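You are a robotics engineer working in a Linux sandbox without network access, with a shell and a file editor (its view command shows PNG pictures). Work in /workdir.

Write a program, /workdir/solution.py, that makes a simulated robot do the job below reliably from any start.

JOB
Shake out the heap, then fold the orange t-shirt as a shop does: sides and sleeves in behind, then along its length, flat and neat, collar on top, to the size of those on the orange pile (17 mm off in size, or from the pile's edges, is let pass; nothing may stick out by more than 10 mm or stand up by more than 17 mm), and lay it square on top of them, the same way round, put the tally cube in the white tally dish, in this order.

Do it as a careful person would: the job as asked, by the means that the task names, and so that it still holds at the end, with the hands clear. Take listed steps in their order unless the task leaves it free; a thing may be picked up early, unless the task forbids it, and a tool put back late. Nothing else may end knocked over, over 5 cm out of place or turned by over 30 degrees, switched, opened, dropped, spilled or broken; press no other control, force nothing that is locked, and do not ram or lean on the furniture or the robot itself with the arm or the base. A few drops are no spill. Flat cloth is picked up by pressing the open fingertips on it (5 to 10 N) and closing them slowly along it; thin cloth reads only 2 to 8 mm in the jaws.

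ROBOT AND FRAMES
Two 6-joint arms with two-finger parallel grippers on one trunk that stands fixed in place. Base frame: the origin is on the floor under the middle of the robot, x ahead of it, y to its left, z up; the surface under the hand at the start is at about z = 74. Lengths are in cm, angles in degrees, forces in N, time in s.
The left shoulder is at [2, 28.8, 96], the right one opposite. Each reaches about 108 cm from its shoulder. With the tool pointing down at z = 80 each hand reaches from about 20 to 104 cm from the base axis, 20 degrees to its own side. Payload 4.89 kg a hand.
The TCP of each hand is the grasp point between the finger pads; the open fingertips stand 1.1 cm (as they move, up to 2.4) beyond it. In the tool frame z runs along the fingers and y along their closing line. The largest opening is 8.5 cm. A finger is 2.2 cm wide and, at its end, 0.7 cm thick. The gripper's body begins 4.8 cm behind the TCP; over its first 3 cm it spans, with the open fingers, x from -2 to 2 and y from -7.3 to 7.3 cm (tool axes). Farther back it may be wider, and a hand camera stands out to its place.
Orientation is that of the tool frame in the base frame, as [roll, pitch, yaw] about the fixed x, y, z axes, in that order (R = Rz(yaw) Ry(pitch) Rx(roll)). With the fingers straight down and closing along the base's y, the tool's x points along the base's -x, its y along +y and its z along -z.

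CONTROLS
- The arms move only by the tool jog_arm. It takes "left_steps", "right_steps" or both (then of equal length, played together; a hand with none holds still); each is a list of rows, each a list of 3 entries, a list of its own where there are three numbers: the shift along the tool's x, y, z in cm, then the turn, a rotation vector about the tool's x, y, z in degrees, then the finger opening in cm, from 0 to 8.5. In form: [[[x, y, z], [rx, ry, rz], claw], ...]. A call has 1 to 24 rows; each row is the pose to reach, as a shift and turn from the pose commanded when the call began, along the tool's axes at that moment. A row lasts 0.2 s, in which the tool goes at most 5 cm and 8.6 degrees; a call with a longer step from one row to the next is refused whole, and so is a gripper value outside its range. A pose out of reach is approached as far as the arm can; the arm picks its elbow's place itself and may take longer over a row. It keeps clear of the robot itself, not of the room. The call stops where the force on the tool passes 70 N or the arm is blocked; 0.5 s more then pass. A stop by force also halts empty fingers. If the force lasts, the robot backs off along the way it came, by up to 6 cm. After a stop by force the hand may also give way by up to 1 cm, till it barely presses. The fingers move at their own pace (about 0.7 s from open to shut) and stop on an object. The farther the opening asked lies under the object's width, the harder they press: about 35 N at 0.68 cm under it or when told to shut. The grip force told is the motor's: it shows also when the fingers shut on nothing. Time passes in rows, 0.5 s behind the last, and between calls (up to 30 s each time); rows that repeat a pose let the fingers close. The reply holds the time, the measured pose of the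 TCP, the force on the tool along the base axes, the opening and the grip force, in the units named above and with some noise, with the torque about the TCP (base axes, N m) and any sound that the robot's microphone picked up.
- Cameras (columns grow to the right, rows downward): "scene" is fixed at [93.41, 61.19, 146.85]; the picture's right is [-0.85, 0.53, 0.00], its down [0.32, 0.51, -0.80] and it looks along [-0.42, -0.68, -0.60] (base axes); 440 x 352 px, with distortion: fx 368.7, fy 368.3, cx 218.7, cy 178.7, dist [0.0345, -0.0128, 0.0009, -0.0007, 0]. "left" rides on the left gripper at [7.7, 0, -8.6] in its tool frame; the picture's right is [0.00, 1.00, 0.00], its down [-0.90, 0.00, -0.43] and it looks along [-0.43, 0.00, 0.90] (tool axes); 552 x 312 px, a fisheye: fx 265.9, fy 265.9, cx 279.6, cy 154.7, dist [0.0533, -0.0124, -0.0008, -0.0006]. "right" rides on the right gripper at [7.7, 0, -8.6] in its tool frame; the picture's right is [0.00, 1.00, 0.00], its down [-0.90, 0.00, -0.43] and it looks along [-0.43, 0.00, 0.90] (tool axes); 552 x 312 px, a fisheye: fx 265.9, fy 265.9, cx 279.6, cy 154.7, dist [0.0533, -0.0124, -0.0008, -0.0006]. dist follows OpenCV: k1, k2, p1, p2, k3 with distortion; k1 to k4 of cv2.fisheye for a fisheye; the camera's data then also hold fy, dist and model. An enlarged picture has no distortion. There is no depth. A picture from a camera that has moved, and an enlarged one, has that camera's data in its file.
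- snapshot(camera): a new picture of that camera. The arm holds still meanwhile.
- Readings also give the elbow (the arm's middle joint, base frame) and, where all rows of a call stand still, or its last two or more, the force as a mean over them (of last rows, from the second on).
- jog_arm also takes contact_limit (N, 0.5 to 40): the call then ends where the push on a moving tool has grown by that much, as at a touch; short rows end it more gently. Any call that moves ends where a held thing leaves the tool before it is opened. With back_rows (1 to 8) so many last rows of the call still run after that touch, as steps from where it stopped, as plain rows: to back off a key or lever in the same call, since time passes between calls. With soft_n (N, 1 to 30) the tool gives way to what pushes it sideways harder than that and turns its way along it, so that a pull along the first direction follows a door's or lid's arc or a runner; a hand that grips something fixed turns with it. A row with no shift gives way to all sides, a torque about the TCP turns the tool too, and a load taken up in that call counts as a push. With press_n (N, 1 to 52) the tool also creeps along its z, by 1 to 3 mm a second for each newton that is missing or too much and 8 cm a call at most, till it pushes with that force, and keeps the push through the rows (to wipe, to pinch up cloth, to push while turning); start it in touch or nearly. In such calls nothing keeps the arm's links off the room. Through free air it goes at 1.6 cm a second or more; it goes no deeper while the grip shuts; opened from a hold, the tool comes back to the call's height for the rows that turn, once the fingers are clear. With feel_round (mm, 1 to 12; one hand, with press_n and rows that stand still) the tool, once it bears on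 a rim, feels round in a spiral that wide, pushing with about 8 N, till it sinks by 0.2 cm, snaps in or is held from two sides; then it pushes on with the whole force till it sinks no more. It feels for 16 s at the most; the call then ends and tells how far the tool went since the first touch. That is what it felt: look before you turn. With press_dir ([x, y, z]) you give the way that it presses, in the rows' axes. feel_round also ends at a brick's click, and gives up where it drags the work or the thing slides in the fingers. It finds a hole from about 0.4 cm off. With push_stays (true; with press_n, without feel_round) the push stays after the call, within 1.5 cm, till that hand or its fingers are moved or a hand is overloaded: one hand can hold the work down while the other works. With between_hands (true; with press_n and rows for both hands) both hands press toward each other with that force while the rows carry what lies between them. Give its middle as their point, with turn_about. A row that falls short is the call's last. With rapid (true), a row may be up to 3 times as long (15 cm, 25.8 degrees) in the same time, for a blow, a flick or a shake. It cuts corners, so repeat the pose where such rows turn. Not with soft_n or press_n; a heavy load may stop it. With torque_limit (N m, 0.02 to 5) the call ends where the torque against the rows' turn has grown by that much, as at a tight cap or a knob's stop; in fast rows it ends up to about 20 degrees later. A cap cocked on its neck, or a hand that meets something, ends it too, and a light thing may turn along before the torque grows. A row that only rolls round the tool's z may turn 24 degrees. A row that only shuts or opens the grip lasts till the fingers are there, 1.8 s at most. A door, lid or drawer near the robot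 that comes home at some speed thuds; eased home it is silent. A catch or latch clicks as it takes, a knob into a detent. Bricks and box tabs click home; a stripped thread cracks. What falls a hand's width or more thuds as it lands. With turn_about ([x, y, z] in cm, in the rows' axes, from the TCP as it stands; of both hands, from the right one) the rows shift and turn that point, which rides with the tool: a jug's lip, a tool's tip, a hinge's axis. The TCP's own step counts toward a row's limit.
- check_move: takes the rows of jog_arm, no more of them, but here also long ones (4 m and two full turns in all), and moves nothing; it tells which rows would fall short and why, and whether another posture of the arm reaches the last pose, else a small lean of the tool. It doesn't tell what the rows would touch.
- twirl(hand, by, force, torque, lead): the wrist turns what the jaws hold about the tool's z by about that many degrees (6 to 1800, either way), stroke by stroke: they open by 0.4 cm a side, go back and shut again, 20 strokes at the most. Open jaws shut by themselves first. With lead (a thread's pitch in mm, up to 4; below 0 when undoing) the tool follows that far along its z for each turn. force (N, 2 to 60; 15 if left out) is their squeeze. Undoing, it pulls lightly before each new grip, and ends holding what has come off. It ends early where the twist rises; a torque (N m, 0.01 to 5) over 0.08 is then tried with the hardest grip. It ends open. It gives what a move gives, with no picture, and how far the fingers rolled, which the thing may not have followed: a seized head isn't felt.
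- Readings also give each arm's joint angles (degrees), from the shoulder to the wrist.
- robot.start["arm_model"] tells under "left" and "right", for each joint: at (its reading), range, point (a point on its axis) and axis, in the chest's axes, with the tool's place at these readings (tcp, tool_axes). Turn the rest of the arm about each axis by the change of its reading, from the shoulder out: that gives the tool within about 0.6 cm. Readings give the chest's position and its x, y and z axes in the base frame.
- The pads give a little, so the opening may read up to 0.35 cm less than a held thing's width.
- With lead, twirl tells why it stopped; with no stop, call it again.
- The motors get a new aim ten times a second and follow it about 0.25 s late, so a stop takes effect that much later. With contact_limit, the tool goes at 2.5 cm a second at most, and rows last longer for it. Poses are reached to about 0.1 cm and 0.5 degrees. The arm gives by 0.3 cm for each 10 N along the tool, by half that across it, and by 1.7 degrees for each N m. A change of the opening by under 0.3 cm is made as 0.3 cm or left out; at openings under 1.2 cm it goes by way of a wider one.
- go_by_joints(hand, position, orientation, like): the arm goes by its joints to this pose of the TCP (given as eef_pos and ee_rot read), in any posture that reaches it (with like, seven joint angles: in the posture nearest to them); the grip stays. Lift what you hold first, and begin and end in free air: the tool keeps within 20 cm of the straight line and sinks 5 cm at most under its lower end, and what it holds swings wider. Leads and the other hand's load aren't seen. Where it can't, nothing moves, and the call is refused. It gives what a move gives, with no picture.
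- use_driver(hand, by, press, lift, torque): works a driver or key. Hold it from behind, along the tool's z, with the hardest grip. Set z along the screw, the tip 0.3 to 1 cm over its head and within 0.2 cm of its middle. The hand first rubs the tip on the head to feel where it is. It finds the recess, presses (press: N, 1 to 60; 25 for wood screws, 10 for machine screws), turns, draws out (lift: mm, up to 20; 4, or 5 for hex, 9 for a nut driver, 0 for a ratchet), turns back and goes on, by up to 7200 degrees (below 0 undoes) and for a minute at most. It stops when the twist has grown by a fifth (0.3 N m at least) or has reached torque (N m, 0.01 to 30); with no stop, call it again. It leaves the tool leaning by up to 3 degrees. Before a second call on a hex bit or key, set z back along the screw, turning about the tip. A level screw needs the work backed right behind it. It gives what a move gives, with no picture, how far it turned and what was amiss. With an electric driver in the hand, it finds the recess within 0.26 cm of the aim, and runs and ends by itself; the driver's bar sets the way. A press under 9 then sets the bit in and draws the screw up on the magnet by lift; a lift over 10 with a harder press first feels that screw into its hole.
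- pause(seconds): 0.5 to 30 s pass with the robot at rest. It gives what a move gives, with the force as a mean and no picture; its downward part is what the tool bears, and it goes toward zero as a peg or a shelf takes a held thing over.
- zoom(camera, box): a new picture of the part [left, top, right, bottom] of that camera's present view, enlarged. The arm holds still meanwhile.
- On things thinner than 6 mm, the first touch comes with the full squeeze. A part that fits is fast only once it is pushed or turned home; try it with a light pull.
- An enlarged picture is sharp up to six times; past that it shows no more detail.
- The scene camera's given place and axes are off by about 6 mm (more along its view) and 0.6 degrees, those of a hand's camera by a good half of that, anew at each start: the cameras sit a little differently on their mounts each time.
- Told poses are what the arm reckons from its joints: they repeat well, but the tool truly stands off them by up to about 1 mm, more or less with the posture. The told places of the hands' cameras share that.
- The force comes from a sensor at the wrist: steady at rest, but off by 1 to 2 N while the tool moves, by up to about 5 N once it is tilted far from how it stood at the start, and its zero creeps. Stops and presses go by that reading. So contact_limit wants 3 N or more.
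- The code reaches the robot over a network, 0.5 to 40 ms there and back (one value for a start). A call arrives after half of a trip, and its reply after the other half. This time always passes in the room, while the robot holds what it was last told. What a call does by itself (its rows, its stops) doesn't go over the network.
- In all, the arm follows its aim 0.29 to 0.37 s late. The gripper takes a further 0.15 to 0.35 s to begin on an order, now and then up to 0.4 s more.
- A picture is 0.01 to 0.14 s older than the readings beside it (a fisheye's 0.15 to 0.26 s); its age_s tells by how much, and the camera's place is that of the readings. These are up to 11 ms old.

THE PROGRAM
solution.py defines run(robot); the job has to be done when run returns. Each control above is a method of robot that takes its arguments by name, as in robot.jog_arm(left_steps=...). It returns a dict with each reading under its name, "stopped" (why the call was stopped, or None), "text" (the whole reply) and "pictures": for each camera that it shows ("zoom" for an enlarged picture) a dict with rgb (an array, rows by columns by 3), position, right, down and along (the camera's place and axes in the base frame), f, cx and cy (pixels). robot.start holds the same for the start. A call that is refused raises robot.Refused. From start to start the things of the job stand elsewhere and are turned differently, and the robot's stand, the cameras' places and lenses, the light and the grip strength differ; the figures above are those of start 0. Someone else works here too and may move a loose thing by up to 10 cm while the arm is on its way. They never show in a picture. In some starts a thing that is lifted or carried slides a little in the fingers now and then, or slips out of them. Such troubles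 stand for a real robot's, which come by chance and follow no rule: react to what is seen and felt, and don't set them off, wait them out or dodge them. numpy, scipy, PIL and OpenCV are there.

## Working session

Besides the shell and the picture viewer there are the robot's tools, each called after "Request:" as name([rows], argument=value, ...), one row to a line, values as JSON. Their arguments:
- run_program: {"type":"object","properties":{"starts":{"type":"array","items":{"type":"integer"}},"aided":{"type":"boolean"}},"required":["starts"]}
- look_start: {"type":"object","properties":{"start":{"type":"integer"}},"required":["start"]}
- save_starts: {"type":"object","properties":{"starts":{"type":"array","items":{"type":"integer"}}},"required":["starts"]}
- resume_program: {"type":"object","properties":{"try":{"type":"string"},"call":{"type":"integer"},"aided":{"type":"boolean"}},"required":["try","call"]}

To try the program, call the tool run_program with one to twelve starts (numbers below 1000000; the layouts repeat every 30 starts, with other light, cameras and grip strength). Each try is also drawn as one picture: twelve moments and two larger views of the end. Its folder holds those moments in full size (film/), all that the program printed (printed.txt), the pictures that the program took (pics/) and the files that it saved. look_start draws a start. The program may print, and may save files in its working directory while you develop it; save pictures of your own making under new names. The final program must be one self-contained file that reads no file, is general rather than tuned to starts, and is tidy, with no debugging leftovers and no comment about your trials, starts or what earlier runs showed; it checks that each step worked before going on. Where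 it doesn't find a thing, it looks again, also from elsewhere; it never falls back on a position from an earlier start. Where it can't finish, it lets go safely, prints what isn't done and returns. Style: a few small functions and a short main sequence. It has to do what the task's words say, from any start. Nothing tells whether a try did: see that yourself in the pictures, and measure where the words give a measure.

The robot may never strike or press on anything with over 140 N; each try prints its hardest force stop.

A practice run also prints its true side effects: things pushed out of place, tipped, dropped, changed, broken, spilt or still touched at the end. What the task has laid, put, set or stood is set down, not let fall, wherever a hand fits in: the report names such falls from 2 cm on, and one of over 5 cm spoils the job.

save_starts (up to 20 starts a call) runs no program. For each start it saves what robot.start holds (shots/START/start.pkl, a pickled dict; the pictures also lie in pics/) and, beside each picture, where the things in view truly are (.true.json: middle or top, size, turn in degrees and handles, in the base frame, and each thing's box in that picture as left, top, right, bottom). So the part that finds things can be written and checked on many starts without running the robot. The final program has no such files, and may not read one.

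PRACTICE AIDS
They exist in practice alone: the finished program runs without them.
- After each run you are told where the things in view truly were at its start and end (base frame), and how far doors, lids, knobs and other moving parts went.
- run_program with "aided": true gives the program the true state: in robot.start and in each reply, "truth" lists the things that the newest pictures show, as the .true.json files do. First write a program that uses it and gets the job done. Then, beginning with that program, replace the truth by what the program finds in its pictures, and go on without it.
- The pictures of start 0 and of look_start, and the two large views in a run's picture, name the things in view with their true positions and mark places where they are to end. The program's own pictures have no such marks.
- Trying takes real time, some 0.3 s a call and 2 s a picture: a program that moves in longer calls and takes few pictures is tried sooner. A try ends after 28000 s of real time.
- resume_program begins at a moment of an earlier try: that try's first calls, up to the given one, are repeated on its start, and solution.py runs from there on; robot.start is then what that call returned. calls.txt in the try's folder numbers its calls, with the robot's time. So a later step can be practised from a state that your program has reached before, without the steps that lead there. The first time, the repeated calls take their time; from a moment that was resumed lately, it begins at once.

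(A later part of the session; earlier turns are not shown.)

```bash
cd /workdir/runs/031_start1213; cut -c1-230 log.txt | head -70
```

```text
[   5] #1 get_ready/survey t 3.3 l [67.7, 44.0, 45.0, -0.0, -0.1, 0.0] F[0.1, -0.1, 0.1] w8.52 r [67.7, -44.0, 45.0, 0.0, 0.1, -0.0] F[-0.2, 0.0, -0.1] w8.52 
[   8] #2 get_ready/survey ZOOM 0 [[[77.9,57.6,74.1],[70.7,58.5,74.1],[67.7,69.8,74.1],[73.6,50.3,74.1]],[62.5,63.2,74.5],85.1,0.21]
[  13] #3 get_ready/survey ZOOM 1 [[[77.9,57.6,74.1],[70.7,58.5,74.1],[67.7,69.8,74.1],[73.6,50.3,74.1]],[62.5,63.2,74.5],85.1,0.21]
[  14]   = fit_box [70.92, 12.82] [1.0, -0.01] 21.61 19.2
[  14]   = find_cube [63.85, 88.45] 90.0
[  14]   = find_dish [84.7, -7.9] 5.5
[  20] #4 get_ready/calibrate/calibrate t 9.4 l [66.0, 14.9, 33.0, -116.4, -0.0, 0.1] F[0.2, 0.4, -0.5] w8.52 r [46.0, -23.0, 25.1, 44.7, 0.1, -0.1] F[-0.3, -0.1, 0.4] w3.96 
[  21] #5 get_ready/calibrate/calibrate t 10.4 l [65.9, 15.0, 33.0, -116.5, -0.0, -0.1] F[0.3, 0.2, 0.0] w8.52 r [45.9, -23.1, 25.0, 45.2, 0.1, -0.1] F[-0.3, 0.2, 0.4] w3.96 
[  23] #6 get_ready/calibrate/calibrate ZOOM 2 [[[77.9,57.6,74.1],[70.7,58.5,74.1],[67.7,69.8,74.1],[73.6,50.3,74.1]],[62.5,63.2,74.5],85.1,0.21]
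[  30] #7 get_ready/calibrate/calibrate t 15.9 l [72.8, 28.8, 33.1, 63.8, 0.1, -0.0] F[0.0, -0.4, 0.4] w8.52 r [45.9, -23.1, 25.0, 45.2, 0.1, -0.1] F[-0.2, 0.2, 0.4] w3.96 
[  32] #8 get_ready/calibrate/calibrate t 17.0 l [72.8, 28.7, 33.1, 63.6, 0.1, -0.0] F[0.0, -0.6, 0.2] w8.52 r [46.0, -23.0, 25.1, 45.2, -0.4, 0.1] F[-0.1, -0.1, 0.0] w3.96 
[  35] #9 get_ready/calibrate/calibrate ZOOM 3 [[[77.9,57.6,74.1],[70.7,58.5,74.1],[67.7,69.8,74.1],[73.6,50.3,74.1]],[62.5,63.2,74.5],85.1,0.21]
[  39] #10 get_ready/calibrate/calibrate t 19.5 l [64.0, 10.8, 33.0, 63.6, 0.1, 0.0] F[0.1, -0.4, 0.0] w8.52 r [43.9, -27.2, 25.0, 45.2, -0.4, 0.1] F[-0.4, 0.0, -0.1] w3.96 
[  42] #11 get_ready/calibrate/calibrate ZOOM 4 [[[77.9,57.6,74.1],[70.7,58.5,74.1],[67.7,69.8,74.1],[73.6,50.3,74.1]],[62.5,63.2,74.5],85.1,0.21]
[  42]   = camera_error left [-0.2, -0.06, 0.06]
[  50] #12 get_ready/calibrate/calibrate t 25.1 l [39.2, 48.8, 25.0, -45.0, -0.1, -0.2] F[0.3, -0.4, 0.0] w4.05 r [55.6, 1.3, 31.0, -24.3, 0.0, 0.0] F[-0.4, -0.3, 0.1] w8.52 
[  53] #13 get_ready/calibrate/calibrate t 26.7 l [39.4, 48.8, 25.0, -45.0, 0.1, 0.1] F[0.1, -0.5, 0.0] w4.05 r [59.4, 10.8, 33.1, -47.0, 0.1, -0.0] F[-0.7, -0.3, -0.1] w8.52 
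[  55] #14 get_ready/calibrate/calibrate ZOOM 5 [[[77.9,57.6,74.1],[70.7,58.5,74.1],[67.7,69.8,74.1],[73.6,50.3,74.1]],[62.5,63.2,74.5],85.1,0.21]
[  61] #15 get_ready/calibrate/calibrate t 32.3 l [38.0, 60.0, 25.0, -45.0, 0.1, 0.1] F[-0.1, -0.1, 0.2] w4.05 r [49.8, 21.0, 33.0, 116.5, 0.2, 0.2] F[0.2, -0.2, 0.0] w8.52 
[  64] #16 get_ready/calibrate/calibrate t 33.7 l [38.0, 60.0, 25.0, -45.0, -0.1, -0.4] F[0.1, -0.7, -0.1] w4.05 r [48.9, 22.1, 33.0, 132.8, 0.1, 0.2] F[-0.2, -0.2, -0.1] w8.52 
[  67] #17 get_ready/calibrate/calibrate ZOOM 6 [[[77.9,57.6,74.1],[70.7,58.5,74.1],[67.7,69.8,74.1],[73.6,50.3,74.1]],[62.5,63.2,74.5],85.1,0.21]
[  70] #18 get_ready/calibrate/calibrate t 36.2 l [38.0, 60.0, 25.0, -45.0, -0.4, 0.4] F[0.3, -0.7, 0.4] w4.05 r [62.5, 7.4, 33.1, 132.7, -0.1, -0.1] F[-0.2, 0.1, -0.2] w8.52 
[  72] #19 get_ready/calibrate/calibrate ZOOM 7 [[[77.9,57.6,74.1],[70.7,58.5,74.1],[67.7,69.8,74.1],[73.6,50.3,74.1]],[62.5,63.2,74.5],85.1,0.21]
[  72]   = camera_error right [-0.41, 0.44, -0.34]
[  78] #20 get_ready/see_pile t 42.0 l [72.8, 19.6, 31.3, -6.3, 0.2, -0.2] F[-0.6, 0.0, 0.0] w8.52 r [55.1, -25.2, 25.0, 45.3, 0.1, 0.1] F[-0.5, 0.5, 0.3] w3.96 
[  80] #21 get_ready/see_pile t 43.5 l [78.6, 12.9, 32.3, -0.2, 0.3, -0.2] F[-0.5, 0.4, 0.2] w8.52 r [55.0, -25.2, 24.9, 44.8, -0.1, -0.4] F[-0.2, 0.4, 0.0] w3.96 
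[  82] #22 get_ready/see_pile ZOOM 8 [[[77.9,57.6,74.1],[70.7,58.5,74.1],[67.7,69.8,74.1],[73.6,50.3,74.1]],[62.5,63.2,74.5],85.1,0.21] ([71.6, 12.3, 77.1] -90.0) ([72.6, 12.6, 75.0] -93.0)
[  82]   = fit_box [71.44, 12.56] [1.0, -0.01] 21.41 17.48
[  88] #23 get_ready/make_room/move_pile/push_pile/push t 49.6 l [87.9, 14.9, 15.1, -172.3, -4.7, -4.2] F[-0.2, 0.0, 0.6] w8.52 r [55.0, -25.1, 25.0, 45.3, 0.1, 0.1] F[-0.3, 0.2, -0.1] w3.96 
[  91] #24 get_ready/make_room/move_pile/push_pile/push t 51.1 l [86.4, 15.1, 4.1, -180.3, -12.1, -1.7] F[0.0, -0.1, 1.1] w8.52 r [55.0, -25.1, 25.1, 44.8, 0.1, 0.1] F[-0.1, 0.1, 0.1] w3.96 
[  93] #25 get_ready/make_room/move_pile/push_pile/push t 52.7 l [73.3, 15.1, -0.5, -180.2, -18.0, 0.3] F[0.6, -0.3, 0.6] w8.52 
[  95] #26 get_ready/make_room/move_pile/push_pile/push t 54.2 l [78.4, 15.1, 14.0, -180.3, -18.0, 0.3] F[-0.7, 0.1, 0.5] w8.52 
[ 101] #27 get_ready/make_room/move_pile/push_pile/see_pile t 59.6 l [70.0, 12.9, 30.4, -15.1, -1.4, 0.1] F[-0.1, -0.5, 0.4] w8.52 r [49.1, -25.4, 25.0, 44.8, -0.1, -0.3] F[-0.1, 0.3, 0.0] w3.96 
[ 103] #28 get_ready/make_room/move_pile/push_pile/see_pile t 61.1 l [69.2, 12.7, 32.0, 0.3, -0.1, 0.3] F[0.4, -0.1, -0.2] w8.52 r [49.1, -25.3, 25.0, 45.3, 0.1, 0.1] F[-0.1, -0.4, -0.2] w3.96 
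[ 104] #29 get_ready/make_room/move_pile/push_pile/see_pile ZOOM 9 [[[77.9,57.6,74.1],[70.7,58.5,74.1],[67.7,69.8,74.1],[73.6,50.3,74.1]],[62.5,63.2,74.5],85.1,0.21] ([61.2, 13.2, 77.1] -95.0) ([62.0, 13.0, 75.0] -98.0)
[ 104]   = fit_box [61.07, 13.43] [1.0, -0.1] 21.32 17.48
[ 109] #30 get_ready/make_room/move_pile/push_pile/push t 65.7 l [61.2, 27.1, 4.0, -90.6, -0.5, -18.3] F[-0.1, 1.0, -0.5] w8.52 r [41.0, -34.4, 25.0, 44.9, -0.4, 0.1] F[0.1, -0.2, -0.1] w3.96 
[ 113] #31 get_ready/make_room/move_pile/push_pile/push t 67.9 l [60.9, 3.3, -0.6, -90.6, -0.2, -18.1] F[0.7, 1.5, -0.5] w8.52 
[ 115] #32 get_ready/make_room/move_pile/push_pile/push t 69.3 l [61.1, 8.5, 14.0, -90.6, 0.0, -18.3] F[0.0, 0.9, -1.3] w8.52 
[ 120] #33 get_ready/make_room/move_pile/push_pile/see_pile t 73.6 l [48.5, 30.6, 24.9, -45.3, -0.0, -0.3] F[-0.2, -0.4, 0.3] w4.05 r [68.5, -7.3, 32.1, 0.2, -0.0, 0.1] F[-0.1, -0.2, -0.3] w8.52 
[ 122] #34 get_ready/make_room/move_pile/push_pile/see_pile ZOOM 10 [[[77.9,57.6,74.1],[70.7,58.5,74.1],[67.7,69.8,74.1],[73.6,50.3,74.1]],[62.5,63.2,74.5],85.1,0.21] ([61.7, -6.9, 77.1] -91.0) ([62.5, -6.8, 75.0] -94.0)
[ 122]   = fit_box [61.71, -6.85] [1.0, -0.01] 21.65 17.45
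[ 128] #35 shake_out/heap_ends/see_shirt t 78.3 l [77.3, 59.5, 36.1, 0.1, -0.1, -0.1] F[0.0, -0.6, 0.1] w8.48 r [38.1, -10.0, 24.9, 44.6, 0.1, -0.3] F[-0.2, 0.2, -0.3] w4.0 
[ 129] #36 shake_out/heap_ends/see_shirt ZOOM 11 [[[77.9,57.6,74.1],[70.7,58.5,74.1],[67.7,69.8,74.1],[73.6,50.3,74.1]],[62.5,63.2,74.5],85.1,0.21]
[ 130]   = far_ends [[67.79, 71.98], [74.69, 47.83]]
[ 133] #37 shake_out/heap_ends t 81.4 l [74.4, 49.5, 14.0, -14.8, 0.1, 0.5] F[-0.4, -0.4, 0.8] w3.49 r [55.0, -17.4, 25.0, 45.1, 0.1, 0.4] F[-0.2, -0.1, -0.5] w4.0 
[ 140] #38 shake_out/heap_ends/pinch t 82.8 l [74.4, 49.4, 2.4, -14.7, 0.1, 0.1] F[-0.4, -0.3, 0.6] w3.49 
[ 158] #39 shake_out/heap_ends/pinch t 83.8 l [74.5, 49.5, 0.4, -14.6, 0.3, 0.4] F[-1.9, 0.3, 9.1] w3.55 
[ 279] #40 shake_out/heap_ends/pinch t 90.5 l [74.5, 49.6, 0.5, -14.6, 0.2, 0.5] F[-1.3, 0.7, 9.2] w0.32 
[ 334] #41 shake_out/heap_ends/carry t 93.3 l [82.7, 20.6, 1.1, -14.7, 0.1, 0.3] F[-0.2, 0.3, 0.6] w0.32 
[ 352] #42 shake_out/heap_ends/let_go t 94.8 l [82.7, 20.6, 1.3, -14.7, 0.1, 0.3] F[-0.3, -0.2, -0.2] w2.99 
[ 358] #43 shake_out/heap_ends/let_go t 96.2 l [85.8, 19.6, 8.2, -14.7, 0.1, 0.3] F[-0.4, -0.3, -0.3] w2.99 
[ 362] #44 shake_out/heap_ends/see_shirt t 99.0 l [84.3, 36.5, 36.0, 0.1, 0.1, 0.2] F[-0.3, -0.1, 0.5] w8.52 r [55.0, -18.4, 24.9, 45.1, -0.1, -0.1] F[0.0, 0.0, -0.2] w4.0 
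[ 364] #45 shake_out/heap_ends/see_shirt ZOOM 12 [[[80.7,50.5,74.2],[76.4,44.8,74.1],[67.5,49.3,74.1],[81.8,21.8,74.3]],[68.5,38.8,74.5],82.4,0.31]
[ 364]   = far_ends [[66.21, 49.86], [82.86, 19.71]]
[ 368] #46 shake_out/heap_ends t 102.6 l [67.4, 47.8, 10.0, -39.0, 0.2, -0.1] F[-0.4, 0.0, 0.0] w3.49 r [82.0, 21.0, 9.9, -2.0, 33.6, -1.3] F[0.4, 0.0, -0.7] w3.52 
[ 369] #47 shake_out/heap_ends/unmoved ZOOM 13 [[[80.7,50.5,74.2],[76.4,44.8,74.1],[67.5,49.3,74.1],[81.8,21.8,74.3]],[68.5,38.8,74.5],82.4,0.31]
[ 369]   = unmoved 0.95
[ 370] #48 shake_out/heap_ends/unmoved ZOOM 14 [[[80.7,50.5,74.2],[76.4,44.8,74.1],[67.5,49.3,74.1],[81.8,21.8,74.3]],[68.5,38.8,74.5],82.4,0.31]
[ 370]   = unmoved 0.94
[ 372] #49 shake_out/pinch t 104.0 l [67.4, 47.8, 2.5, -39.0, 0.1, -0.1] F[0.0, -0.1, 0.2] w3.49 r [82.0, 21.0, 3.1, -2.1, 33.7, -1.4] F[0.6, 0.2, -0.1] w3.52 
[ 381] #50 shake_out/pinch t 105.0 l [67.4, 47.8, 0.2, -39.0, 0.2, -0.1] F[-0.3, 0.0, 4.4] w3.49 r [82.1, 21.0, 0.8, -2.1, 33.8, -1.1] F[0.8, -0.2, 3.5] w3.52 
[ 447] #51 shake_out/pinch t 108.7 l [67.4, 47.7, 0.3, -39.0, -0.1, -0.1] F[-2.1, -0.3, 7.9] w0.36 r [82.1, 21.2, 0.9, -2.1, 34.1, -1.1] F[1.2, 1.3, 5.7] w0.27 
[ 521] #52 shake_out/carry t 113.1 l [43.2, 45.6, 36.9, -89.9, -0.1, -0.2] F[0.2, -0.3, -0.5] w0.36 r [43.2, 11.2, 36.9, 89.8, 0.1, -0.4] F[0.1, 0.4, -0.6] w0.24 
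[ 549] #53 shake_out/carry t 115.9 l [43.2, 50.8, 36.9, -89.9, -0.1, -0.3] F[0.1, -1.5, 0.2] w0.36 r [43.2, 5.9, 37.0, 90.2, 0.1, -0.2] F[-0.4, 1.5, -0.7] w0.24 
[ 571] #54 shake_out/carry t 117.7 l [43.3, 50.4, 34.9, -89.9, -0.1, -0.2] F[0.3, -0.7, 0.1] w0.36 r [43.2, 6.4, 35.0, 90.2, 0.2, -0.2] F[-0.1, 0.5, -0.6] w0.24 
[ 629] #55 shake_out/carry t 121.8 l [81.3, 50.9, 1.2, -89.9, -20.0, -0.1] F[-0.7, -1.7, 0.7] w0.36 r [81.2, 5.8, 1.2, 89.9, -8.0, 7.5] F[-0.7, 1.1, 0.7] w0.24 
[ 648] #56 shake_out/let_go t 123.3 l [81.3, 50.8, 1.4, -89.9, -20.0, -0.1] F[-0.1, 0.1, 0.0] w2.96 r [81.2, 5.8, 1.4, 89.9, -8.0, 7.5] F[-0.2, -0.1, -0.7] w3.04 
[ 663] #57 shake_out/let_go t 124.5 l [85.3, 54.4, 8.4, -89.9, -19.2, 0.1] F[-0.4, -0.1, 0.0] w2.96 r [85.2, 2.3, 8.3, 90.1, -3.0, 10.6] F[-0.1, -0.3, -0.4] w3.04 
[ 672] #58 fold/spread/see_shirt t 130.0 l [75.0, 28.4, 36.0, -0.0, -0.0, -0.0] F[-0.2, -0.2, 0.2] w8.52 r [54.9, -10.1, 25.0, 45.2, 0.1, -0.4] F[0.0, 0.1, -0.3] w4.05 
```

```bash
cd /workdir/runs/031_start1213; sed 's/\[\[\[[^ ]*//' log.txt | cut -c1-230 | sed -n '71,135p'
```

```text
[ 675] #59 fold/spread/see_shirt ZOOM 15 
[ 675]   = fit_hem [51.93, 29.45] [0.99, -0.12] 0.37
[ 675]   = fit_body [51.61, 29.64] [0.99, -0.13] 32.06 32.58
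[ 675]   = fit_hem [51.93, 29.45] [0.99, -0.12] 0.37
[ 679] #60 fold/spread/lay_flat/pinch t 133.9 l [54.6, 43.5, 2.5, -96.7, -0.0, -0.1] F[-0.3, 0.2, 0.6] w3.52 r [51.3, 15.8, 2.6, 83.0, 0.1, 0.1] F[-0.4, 0.0, -0.2] w3.55 
[ 687] #61 fold/spread/lay_flat/pinch t 135.0 l [54.7, 43.5, 0.2, -96.7, 0.2, -0.1] F[-0.8, -1.3, 5.0] w3.55 r [51.3, 15.8, 0.3, 83.0, 0.2, 0.1] F[-0.8, -0.8, 3.7] w3.55 
[ 719] #62 fold/spread/lay_flat/pinch t 136.8 l [56.3, 43.3, 0.3, -96.7, 0.4, -0.0] F[0.4, -0.4, 7.5] w0.27 r [53.1, 15.6, 0.4, 82.9, 0.1, 0.5] F[0.7, -0.3, 6.7] w0.36 
[ 812] #63 fold/spread/lay_flat/carry t 141.3 l [93.1, 42.6, 45.0, -89.7, 44.9, -0.0] F[-1.2, -1.6, -1.7] w0.27 r [93.3, 14.1, 45.0, 89.6, 67.7, 14.5] F[1.5, 0.0, -2.0] w0.32 
[ 884] #64 fold/spread/lay_flat/carry t 145.7 l [48.9, 42.7, 1.1, -90.4, 25.3, 0.1] F[0.2, -0.4, -0.9] w0.27 r [48.9, 14.3, 1.1, 90.2, 25.0, 0.2] F[0.8, -0.2, -0.6] w0.32 
[ 905] #65 fold/spread/lay_flat/let_go t 147.2 l [48.9, 42.7, 1.3, -90.4, 25.2, 0.1] F[0.0, -0.5, -0.6] w2.99 r [48.9, 14.3, 1.3, 90.2, 25.0, 0.2] F[0.9, -0.1, -1.0] w2.99 
[ 914] #66 fold/spread/lay_flat/let_go t 149.3 l [44.9, 46.3, 8.3, -90.3, 23.3, -0.2] F[-0.5, -0.4, -1.3] w2.99 r [44.9, 10.8, 8.3, 90.2, 25.0, 0.2] F[1.0, 0.0, -0.9] w2.99 
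[ 920] #67 fold/spread/see_shirt t 155.4 l [75.9, 28.4, 36.0, -0.1, 0.2, -0.0] F[-0.4, 0.3, -0.3] w8.48 r [55.1, -10.0, 24.8, 45.1, 0.4, 0.1] F[-0.1, 0.1, -0.1] w4.0 
[ 922] #68 fold/spread/see_shirt ZOOM 16 
[ 922]   = fit_hem [46.47, 28.58] [1.0, 0.01] 0.42
[ 922]   = fit_body [46.45, 28.61] [1.0, -0.01] 44.59 32.86
[ 926] #69 fold/fold_side/pinch t 159.0 l [78.8, 46.6, 14.7, -0.6, -0.1, 0.2] F[-0.3, -0.3, 0.4] w3.55 r [48.6, 41.7, 15.0, 0.4, 36.1, -0.4] F[0.7, 0.1, -0.8] w3.52  NOTE left hand OOR: row 12 (row 12: the arm would meet the other
[ 926] PRINT Starting again: the hands did not get to the cloth 
[ 928] #70 shake_out/heap_ends/see_shirt t 160.9 l [78.8, 46.6, 14.7, -0.6, -0.1, 0.2] F[0.1, 0.1, 0.0] w3.55 r [49.3, 36.1, 16.1, 5.4, 32.3, -0.1] F[0.6, 0.1, -0.5] w4.0  NOTE right hand OOR: row 3 (row 3: the arm would meet the 
[ 929] #71 shake_out/heap_ends/see_shirt t 161.7 r [49.3, 36.1, 16.1, 5.4, 32.3, -0.1] F[0.7, 0.3, -0.6] w4.0  NOTE right hand OOR: row 1 (row 1: the arm would meet the other arm; short by 4.5 cm and 0.0 degrees)
[ 930] #72 shake_out/heap_ends/see_shirt t 163.2 l [78.8, 46.6, 14.7, -0.6, -0.1, 0.2] F[-0.1, -0.4, 0.1] w8.52  NOTE left hand OOR: row 1 (row 1: the arm would meet the other arm; short by 4.5 cm and 0.0 degrees)
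[ 932] #73 shake_out/heap_ends/see_shirt t 164.2 l [78.8, 46.6, 14.7, -0.6, -0.1, 0.2] F[-0.2, 0.0, 0.3] w8.52 r [49.3, 36.1, 16.1, 5.4, 32.3, -0.1] F[0.6, 0.4, -0.6] w4.0  NOTE right hand OOR: row 2 (row 2: the arm would meet the
[ 933] #74 shake_out/heap_ends/see_shirt t 165.1 r [49.3, 36.1, 16.1, 5.4, 32.3, -0.1] F[0.6, 0.3, -0.7] w4.0  NOTE right hand OOR: row 1 (row 1: the arm would meet the other arm; short by 4.5 cm and 0.0 degrees)
[ 934] #75 shake_out/heap_ends/see_shirt t 165.9 l [78.8, 46.6, 14.7, -0.6, -0.1, 0.2] F[-0.2, -0.3, 0.3] w8.52  NOTE left hand OOR: row 1 (row 1: the arm would meet the other arm; short by 4.5 cm and 0.0 degrees)
[ 936] #76 shake_out/heap_ends/see_shirt ZOOM 17 
[ 938] #77 shake_out/heap_ends/see_shirt t 167.1 l [78.8, 46.6, 14.7, -0.6, -0.1, 0.2] F[-0.3, 0.0, -0.1] w8.52 r [49.3, 36.1, 16.1, 5.4, 32.3, -0.1] F[0.4, 0.2, -0.6] w4.0  NOTE right hand OOR: row 2 (row 2: the arm would meet th
[ 939] #78 shake_out/heap_ends/see_shirt t 167.9 r [49.3, 36.1, 16.1, 5.4, 32.3, -0.1] F[0.7, 0.1, -0.6] w4.0  NOTE right hand OOR: row 1 (row 1: the arm would meet the other arm; short by 4.5 cm and 0.0 degrees)
[ 940] #79 shake_out/heap_ends/see_shirt t 168.8 l [78.8, 46.6, 14.7, -0.6, -0.1, 0.2] F[0.1, 0.2, 0.0] w8.52  NOTE left hand OOR: row 1 (row 1: the arm would meet the other arm; short by 4.5 cm and 0.0 degrees)
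[ 942] #80 shake_out/heap_ends/see_shirt t 169.9 l [78.8, 46.6, 14.7, -0.6, -0.1, 0.2] F[0.3, 0.0, 0.1] w8.52 r [49.3, 36.1, 16.1, 5.4, 32.3, -0.1] F[0.5, 0.3, -0.6] w4.0  NOTE right hand OOR: row 2 (row 2: the arm would meet the 
[ 944] #81 shake_out/heap_ends/see_shirt t 170.7 r [49.3, 36.1, 16.1, 5.4, 32.3, -0.1] F[0.7, 0.2, -0.5] w4.0  NOTE right hand OOR: row 1 (row 1: the arm would meet the other arm; short by 4.5 cm and 0.0 degrees)
[ 945] #82 shake_out/heap_ends/see_shirt t 171.6 l [78.8, 46.6, 14.7, -0.6, -0.1, 0.2] F[-0.1, 0.0, -0.2] w8.52  NOTE left hand OOR: row 1 (row 1: the arm would meet the other arm; short by 4.5 cm and 0.0 degrees)
[ 947] #83 shake_out/heap_ends/see_shirt ZOOM 18 
[ 947]   = far_ends [[55.25, 44.53], [88.7, 18.43]]
[ 950] #84 shake_out/heap_ends t 174.7 l [57.0, 43.0, 9.9, -15.6, 0.1, -0.0] F[0.3, 0.5, -0.4] w3.55 r [87.4, 19.4, 10.0, 20.8, 32.0, 12.3] F[0.9, -0.4, -0.6] w3.52 
[ 952] #85 shake_out/heap_ends/unmoved ZOOM 19 
[ 952]   = unmoved 0.78
[ 953] #86 shake_out/heap_ends/unmoved ZOOM 20 
[ 953]   = unmoved 0.72
[ 958] #87 shake_out/heap_ends/see_shirt t 179.7 l [82.2, 34.5, 36.0, 0.1, -0.0, 0.0] F[-0.7, -0.5, 0.1] w8.52 r [55.0, -10.0, 25.0, 44.9, 0.1, -0.1] F[0.1, 0.1, -0.5] w4.0 
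[ 959] #88 shake_out/heap_ends/see_shirt ZOOM 21 
[ 961] #89 shake_out/heap_ends/see_shirt t 181.7 l [75.9, 28.4, 36.0, 0.1, -0.0, 0.0] F[-0.6, 0.1, -0.2] w8.52 r [55.0, -10.0, 25.0, 44.9, 0.1, -0.1] F[-0.6, 0.3, -0.3] w4.0 
[ 962] #90 shake_out/heap_ends/see_shirt ZOOM 22 
[ 962]   = far_ends [[78.87, 48.67], [74.37, 7.27]]
[ 966] #91 shake_out/heap_ends t 185.3 l [78.7, 46.4, 10.0, -74.2, -0.3, -0.2] F[-0.1, -0.3, -0.1] w3.55 r [74.4, 9.0, 10.0, -36.8, -0.2, 0.3] F[-0.4, -0.1, -0.3] w3.52 
[ 967] #92 shake_out/heap_ends/unmoved ZOOM 23 
[ 967]   = unmoved 0.91
[ 968] #93 shake_out/heap_ends/unmoved ZOOM 24 
[ 968]   = unmoved 0.98
[ 974] #94 shake_out/pinch t 186.7 l [78.7, 46.3, 2.5, -74.2, 0.1, -0.1] F[-0.2, 0.3, 0.5] w3.55 r [74.4, 9.0, 2.6, -36.8, -0.2, 0.3] F[-0.3, 0.2, 0.1] w3.52 
[ 993] #95 shake_out/pinch t 188.0 l [78.7, 46.3, 0.4, -74.2, 0.1, -0.1] F[-1.2, -0.2, 8.0] w3.6 r [74.5, 9.1, 0.4, -37.2, 0.2, 0.5] F[-0.9, 0.9, 7.1] w3.55 
[1059] #96 shake_out/pinch t 191.1 l [78.7, 46.3, 0.5, -74.3, -0.0, -0.3] F[-2.3, -0.7, 8.3] w0.8 r [74.6, 9.1, 0.5, -37.3, 0.5, 0.3] F[1.6, 1.9, 8.1] w0.27 
[1161] #97 shake_out/carry t 196.3 l [43.2, 49.1, 36.9, -90.0, 0.2, -0.6] F[-0.1, -7.3, -0.7] w0.77 r [43.1, 7.6, 37.1, 90.3, -0.1, 0.6] F[0.4, 7.5, -0.7] w0.24 
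[1193] #98 shake_out/carry t 197.6 l [43.1, 49.6, 36.9, -90.1, 0.1, -1.0] F[-0.4, -8.9, -0.4] w0.77 r [43.0, 7.2, 37.1, 90.6, -0.3, 0.9] F[0.2, 9.2, -0.5] w0.24 STOP stopped in row 1 (right hand): the force on the tool changed by 
[1230] #99 shake_out/carry t 199.5 l [43.2, 48.4, 35.0, -90.1, -0.2, 0.8] F[-0.8, -3.2, 0.4] w0.77 r [43.4, 8.4, 35.1, 89.7, 0.1, -0.7] F[-0.6, 3.1, -0.2] w0.24 
[1314] #100 shake_out/carry t 203.6 l [81.2, 49.2, 1.3, -90.0, -20.1, 0.4] F[-1.3, -6.8, 1.3] w0.71 r [81.4, 7.5, 1.5, 89.7, -5.8, 9.0] F[-0.6, 7.1, 0.4] w0.24 
[1338] #101 shake_out/let_go t 205.0 l [81.3, 49.4, 1.4, -89.9, -19.9, 0.9] F[-0.1, -1.0, -0.1] w3.04 r [81.5, 7.2, 1.6, 89.4, -5.5, 8.7] F[-0.3, -0.1, -0.1] w3.04 
[1355] #102 shake_out/let_go t 206.5 l [85.3, 52.9, 8.5, -89.9, -19.8, 0.9] F[-0.5, -0.5, 0.5] w3.04 r [85.5, 3.7, 8.6, 89.4, -0.9, 11.5] F[0.5, -0.3, -0.6] w3.04 
[1361] #103 fold/spread/see_shirt t 212.0 l [75.0, 28.7, 35.7, 0.1, -0.2, 0.9] F[-0.3, -0.4, 0.0] w8.52 r [55.0, -10.5, 25.2, 44.7, 0.1, -0.8] F[-0.1, 0.1, 0.1] w4.05 
[1363] #104 fold/spread/see_shirt ZOOM 25 
[1363]   = fit_hem [55.19, 24.94] [1.0, -0.08] 0.3
[1363]   = fit_body [54.9, 25.24] [1.0, -0.1] 30.14 31.95
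[1363]   = fit_hem [55.19, 24.94] [1.0, -0.08] 0.3
[1369] #105 fold/spread/lay_flat/pinch t 215.9 l [57.9, 39.7, 2.5, -95.9, 0.0, 0.1] F[-0.3, -0.1, -0.2] w3.55 r [55.1, 11.1, 2.5, 84.0, 0.1, 0.1] F[-0.1, 0.1, 0.0] w3.55 
[1376] #106 fold/spread/lay_flat/pinch t 216.9 l [58.0, 39.7, 0.2, -95.9, 0.3, 0.1] F[-1.1, -0.4, 5.2] w3.55 r [55.1, 11.1, 0.2, 84.0, 0.3, 0.1] F[-0.7, 0.2, 4.0] w3.55 
[1403] #107 fold/spread/lay_flat/pinch t 218.8 l [59.6, 39.5, 0.3, -95.9, 0.5, 0.0] F[-2.6, 0.3, 7.8] w0.32 r [56.8, 10.9, 0.3, 84.0, 0.4, 0.3] F[-2.8, 0.7, 6.8] w0.36 
[1463] #108 fold/spread/lay_flat/carry t 223.3 l [93.2, 42.8, 45.0, -90.3, 45.0, -0.3] F[-1.0, -1.0, -2.6] w0.32 r [93.2, 13.9, 45.1, 89.7, 67.0, 14.0] F[1.3, -0.1, -1.8] w0.32 
```

```bash
cd /workdir/runs/031_start1213; sed 's/\[\[\[[^ ]*//' log.txt | cut -c1-260 | grep -n tally | head -50
```

```text
235:[2929] #194 tally/overhang t 413.9 l [76.6, 12.7, 31.9, -0.0, -0.1, 0.2] F[-0.2, -0.5, -0.2] w8.52 r [55.0, -25.3, 25.1, 44.8, 0.1, -0.1] F[-0.3, 0.2, -0.7] w4.0 
236:[2931] #195 tally/overhang ZOOM 37  ([69.0, 12.0, 77.1] -89.0) ([69.7, 12.2, 75.0] -91.0)
239:[2935] #196 tally/tally/see_dish t 418.1 l [55.0, 27.4, 25.0, -44.8, -0.1, -0.1] F[-0.6, -0.5, -0.5] w4.05 r [85.9, -10.4, 20.1, 0.0, 0.0, 0.3] F[-0.2, 0.1, -0.4] w8.52 
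240:[2936] #197 tally/tally/see_dish ZOOM 38 
242:[2942] #198 tally/tally/see_cube t 423.7 l [69.2, 79.8, 17.4, -6.5, -0.0, -0.3] F[-0.5, -1.4, -0.4] w8.52 r [38.0, -10.7, 24.9, 45.2, 0.4, -0.1] F[0.3, 0.1, -0.5] w4.0 
243:[2944] #199 tally/tally/see_cube t 425.1 l [71.7, 88.5, 16.1, -0.2, 0.1, -0.0] F[0.0, -0.6, -0.7] w8.52 r [38.0, -10.6, 25.0, 45.2, -0.1, 0.1] F[0.1, 0.1, -0.3] w4.0 
244:[2945] #200 tally/tally/see_cube ZOOM 39 
246:[2947] #201 tally/tally/move_cube t 427.0 l [64.1, 88.4, 4.5, 8.2, 0.1, -0.1] F[-0.3, -0.7, 0.4] w6.04 r [38.2, -10.0, 25.0, 44.7, -0.1, 0.1] F[-0.3, -0.3, -0.5] w4.0 
247:[2950] #202 tally/tally/move_cube t 429.3 l [64.2, 88.4, 0.3, 8.2, 0.2, 0.0] F[-0.3, -0.6, 0.3] w6.04 
248:[2953] #203 tally/tally/move_cube t 431.2 l [64.2, 88.4, 0.3, 8.2, 0.2, 0.0] F[-0.5, -0.5, 0.2] w2.52 
249:[2962] #204 tally/tally/move_cube t 436.6 l [58.3, 28.3, 4.6, 8.2, -0.1, -0.1] F[-0.4, 0.3, -0.1] w2.52 
250:[2966] #205 tally/tally/move_cube/empty_hands t 439.3 l [58.3, 28.4, 0.3, 8.2, -0.1, -0.1] F[-0.2, -0.8, 0.8] w2.48 STOP stopped in row 2 (left hand): the force on the tool changed by as much as was asked; the commanded pose now lies on the row's line, as far 
251:[2967] #206 tally/tally/move_cube/empty_hands t 440.8 l [58.3, 28.4, 0.3, 8.2, -0.1, -0.1] F[-0.6, -0.6, -0.1] w3.67 
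252:[2969] #207 tally/tally/move_cube/empty_hands t 442.0 l [58.3, 28.4, 10.3, 8.2, 0.0, -0.1] F[-0.5, -0.7, -0.4] w3.67 
253:[2974] #208 tally/tally/see_dish t 446.9 l [38.0, 28.0, 25.0, -44.9, -0.1, 0.2] F[-0.2, -0.6, -0.2] w4.0 r [87.1, -10.9, 20.0, 0.1, -0.0, 0.1] F[-0.5, -0.2, -0.6] w8.52 
254:[2976] #209 tally/tally/see_dish ZOOM 40 
256:[2981] #210 tally/tally/see_cube t 451.9 l [65.9, 28.3, 16.0, -0.1, -0.0, -0.1] F[-0.6, -0.6, -0.3] w8.52 r [38.0, -10.0, 25.1, 44.9, -0.2, -0.1] F[-0.2, 0.1, -0.6] w4.05 
257:[2982] #211 tally/tally/see_cube ZOOM 41 
259:[2985] #212 tally/tally/move_cube t 454.0 l [58.2, 28.6, 4.5, 9.3, 0.1, -0.2] F[-0.4, -0.5, -0.5] w6.04 r [45.9, -9.9, 25.0, 44.9, 0.1, 0.1] F[-0.4, 0.4, -0.4] w4.05 
260:[2988] #213 tally/tally/move_cube t 456.3 l [58.4, 28.6, 0.4, 9.3, 0.1, -0.2] F[-0.4, -0.2, 0.7] w6.04 
261:[2990] #214 tally/tally/move_cube t 458.2 l [58.4, 28.6, 0.4, 9.3, 0.1, -0.2] F[-0.4, -0.5, 0.4] w2.52 
262:[2992] #215 tally/tally/move_cube t 459.6 l [58.2, 28.4, 4.8, 9.3, 0.1, -0.2] F[-0.1, -0.4, -0.5] w2.52 
263:[2996] #216 tally/tally/move_cube/empty_hands t 462.3 l [58.2, 28.4, 0.3, 9.3, 0.1, -0.2] F[-0.2, -0.2, 0.9] w2.48 STOP stopped in row 2 (left hand): the force on the tool changed by as much as was asked; the commanded pose now lies on the row's line, as far a
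264:[2997] #217 tally/tally/move_cube/empty_hands t 463.8 l [58.2, 28.4, 0.4, 9.3, 0.1, -0.2] F[-0.6, -0.1, -0.1] w3.67 
265:[2999] #218 tally/tally/move_cube/empty_hands t 465.1 l [58.2, 28.4, 10.5, 9.3, 0.2, -0.2] F[0.0, -0.3, -0.9] w3.67 
266:[3004] #219 tally/tally/see_dish t 469.5 l [38.0, 27.9, 25.0, -44.7, 0.1, 0.1] F[-0.5, -0.6, -0.2] w4.0 r [87.0, -11.0, 19.9, 0.1, -0.1, -0.0] F[0.0, 0.4, -0.8] w8.52 
267:[3006] #220 tally/tally/see_dish ZOOM 42 
269:[3011] #221 tally/tally/see_cube t 474.5 l [65.9, 28.4, 15.9, -0.0, -0.1, 0.4] F[-0.5, -0.5, 0.1] w8.52 r [38.0, -10.0, 24.9, 45.1, 0.1, -0.1] F[-0.3, 0.2, -0.5] w4.0 
270:[3013] #222 tally/tally/see_cube ZOOM 43 
272:[3015] #223 tally/tally/move_cube t 476.4 l [58.1, 28.5, 4.5, 9.4, 0.0, -0.1] F[-0.6, -0.8, 0.1] w6.04 r [38.2, -9.9, 25.1, 44.6, 0.1, -0.1] F[-0.2, 0.2, -0.1] w4.0 
273:[3018] #224 tally/tally/move_cube t 478.7 l [58.1, 28.5, 0.3, 9.4, 0.1, -0.1] F[-0.5, -0.3, 0.1] w6.04 
274:[3022] #225 tally/tally/move_cube t 480.8 l [58.1, 28.5, 0.3, 9.4, 0.1, -0.1] F[-0.5, -0.2, -0.1] w2.48 
275:[3024] #226 tally/tally/move_cube t 482.2 l [58.2, 28.3, 4.8, 9.4, 0.1, -0.1] F[-0.7, -0.1, -0.5] w2.48 
276:[3029] #227 tally/tally/move_cube/empty_hands t 484.9 l [58.2, 28.3, 0.3, 9.4, 0.1, -0.1] F[-0.2, -0.6, 0.7] w2.48 STOP stopped in row 2 (left hand): the force on the tool changed by as much as was asked; the commanded pose now lies on the row's line, as far a
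277:[3031] #228 tally/tally/move_cube/empty_hands t 486.4 l [58.2, 28.3, 0.4, 9.4, 0.1, -0.1] F[0.0, -0.8, 0.0] w3.67 
278:[3032] #229 tally/tally/move_cube/empty_hands t 487.6 l [58.1, 28.4, 10.3, 9.4, 0.2, -0.1] F[-0.2, -0.6, -1.1] w3.67 
279:[3037] #230 tally/tally/see_dish t 492.5 l [38.0, 28.2, 25.0, -44.8, -0.1, -0.1] F[-0.6, -0.3, -0.6] w4.0 r [87.0, -10.9, 20.0, 0.1, -0.1, -0.1] F[-0.5, 0.6, -0.5] w8.52 
280:[3039] #231 tally/tally/see_dish ZOOM 44 
282:[3044] #232 tally/tally/see_cube t 497.5 l [65.9, 28.3, 16.0, -0.1, 0.0, 0.2] F[-0.6, -0.8, -0.8] w8.52 r [38.0, -9.9, 24.9, 45.0, 0.1, 0.1] F[0.1, 0.2, -0.3] w4.05 
283:[3045] #233 tally/tally/see_cube ZOOM 45 
285:[3048] #234 tally/tally/move_cube t 499.6 l [58.1, 28.4, 4.6, 8.1, 0.0, -0.2] F[-0.4, -0.5, 0.2] w6.04 r [45.9, -10.0, 25.0, 45.0, 0.1, 0.1] F[-0.3, 0.5, -0.6] w4.05 
286:[3050] #235 tally/tally/move_cube t 501.9 l [58.2, 28.4, 0.4, 8.1, 0.0, -0.2] F[-0.5, -0.5, 0.1] w6.04 
287:[3053] #236 tally/tally/move_cube t 503.8 l [58.2, 28.4, 0.4, 8.1, 0.0, -0.2] F[-0.7, -0.5, 0.0] w2.48 
288:[3055] #237 tally/tally/move_cube t 505.2 l [58.2, 28.4, 4.7, 8.1, 0.0, -0.2] F[-0.2, -0.5, -0.6] w2.48 
289:[3059] #238 tally/tally/move_cube/empty_hands t 507.9 l [58.2, 28.3, 0.4, 8.1, 0.1, -0.2] F[0.4, -0.1, 0.7] w2.48 STOP stopped in row 2 (left hand): the force on the tool changed by as much as was asked; the commanded pose now lies on the row's line, as far al
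290:[3061] #239 tally/tally/move_cube/empty_hands t 509.4 l [58.2, 28.4, 0.4, 8.1, 0.1, -0.2] F[-0.3, -0.3, -0.5] w3.67 
291:[3062] #240 tally/tally/move_cube/empty_hands t 510.6 l [58.2, 28.4, 10.5, 8.1, 0.2, -0.2] F[-0.6, -0.8, -1.0] w3.67 
292:[3069] #241 tally/tally/see_dish t 516.0 l [38.0, 28.1, 25.0, -45.0, 0.0, 0.1] F[-0.3, -0.6, -0.1] w4.0 r [87.1, -11.0, 20.1, -0.0, 0.1, -0.1] F[-0.2, 0.5, -0.6] w8.52 
293:[3070] #242 tally/tally/see_dish ZOOM 46 
295:[3076] #243 tally/tally/see_cube t 521.0 l [65.8, 28.3, 15.9, -0.3, -0.0, -0.2] F[-0.7, -1.2, -0.3] w8.52 r [38.0, -10.0, 25.1, 45.2, -0.1, -0.1] F[0.2, 0.4, -0.4] w4.0 
```

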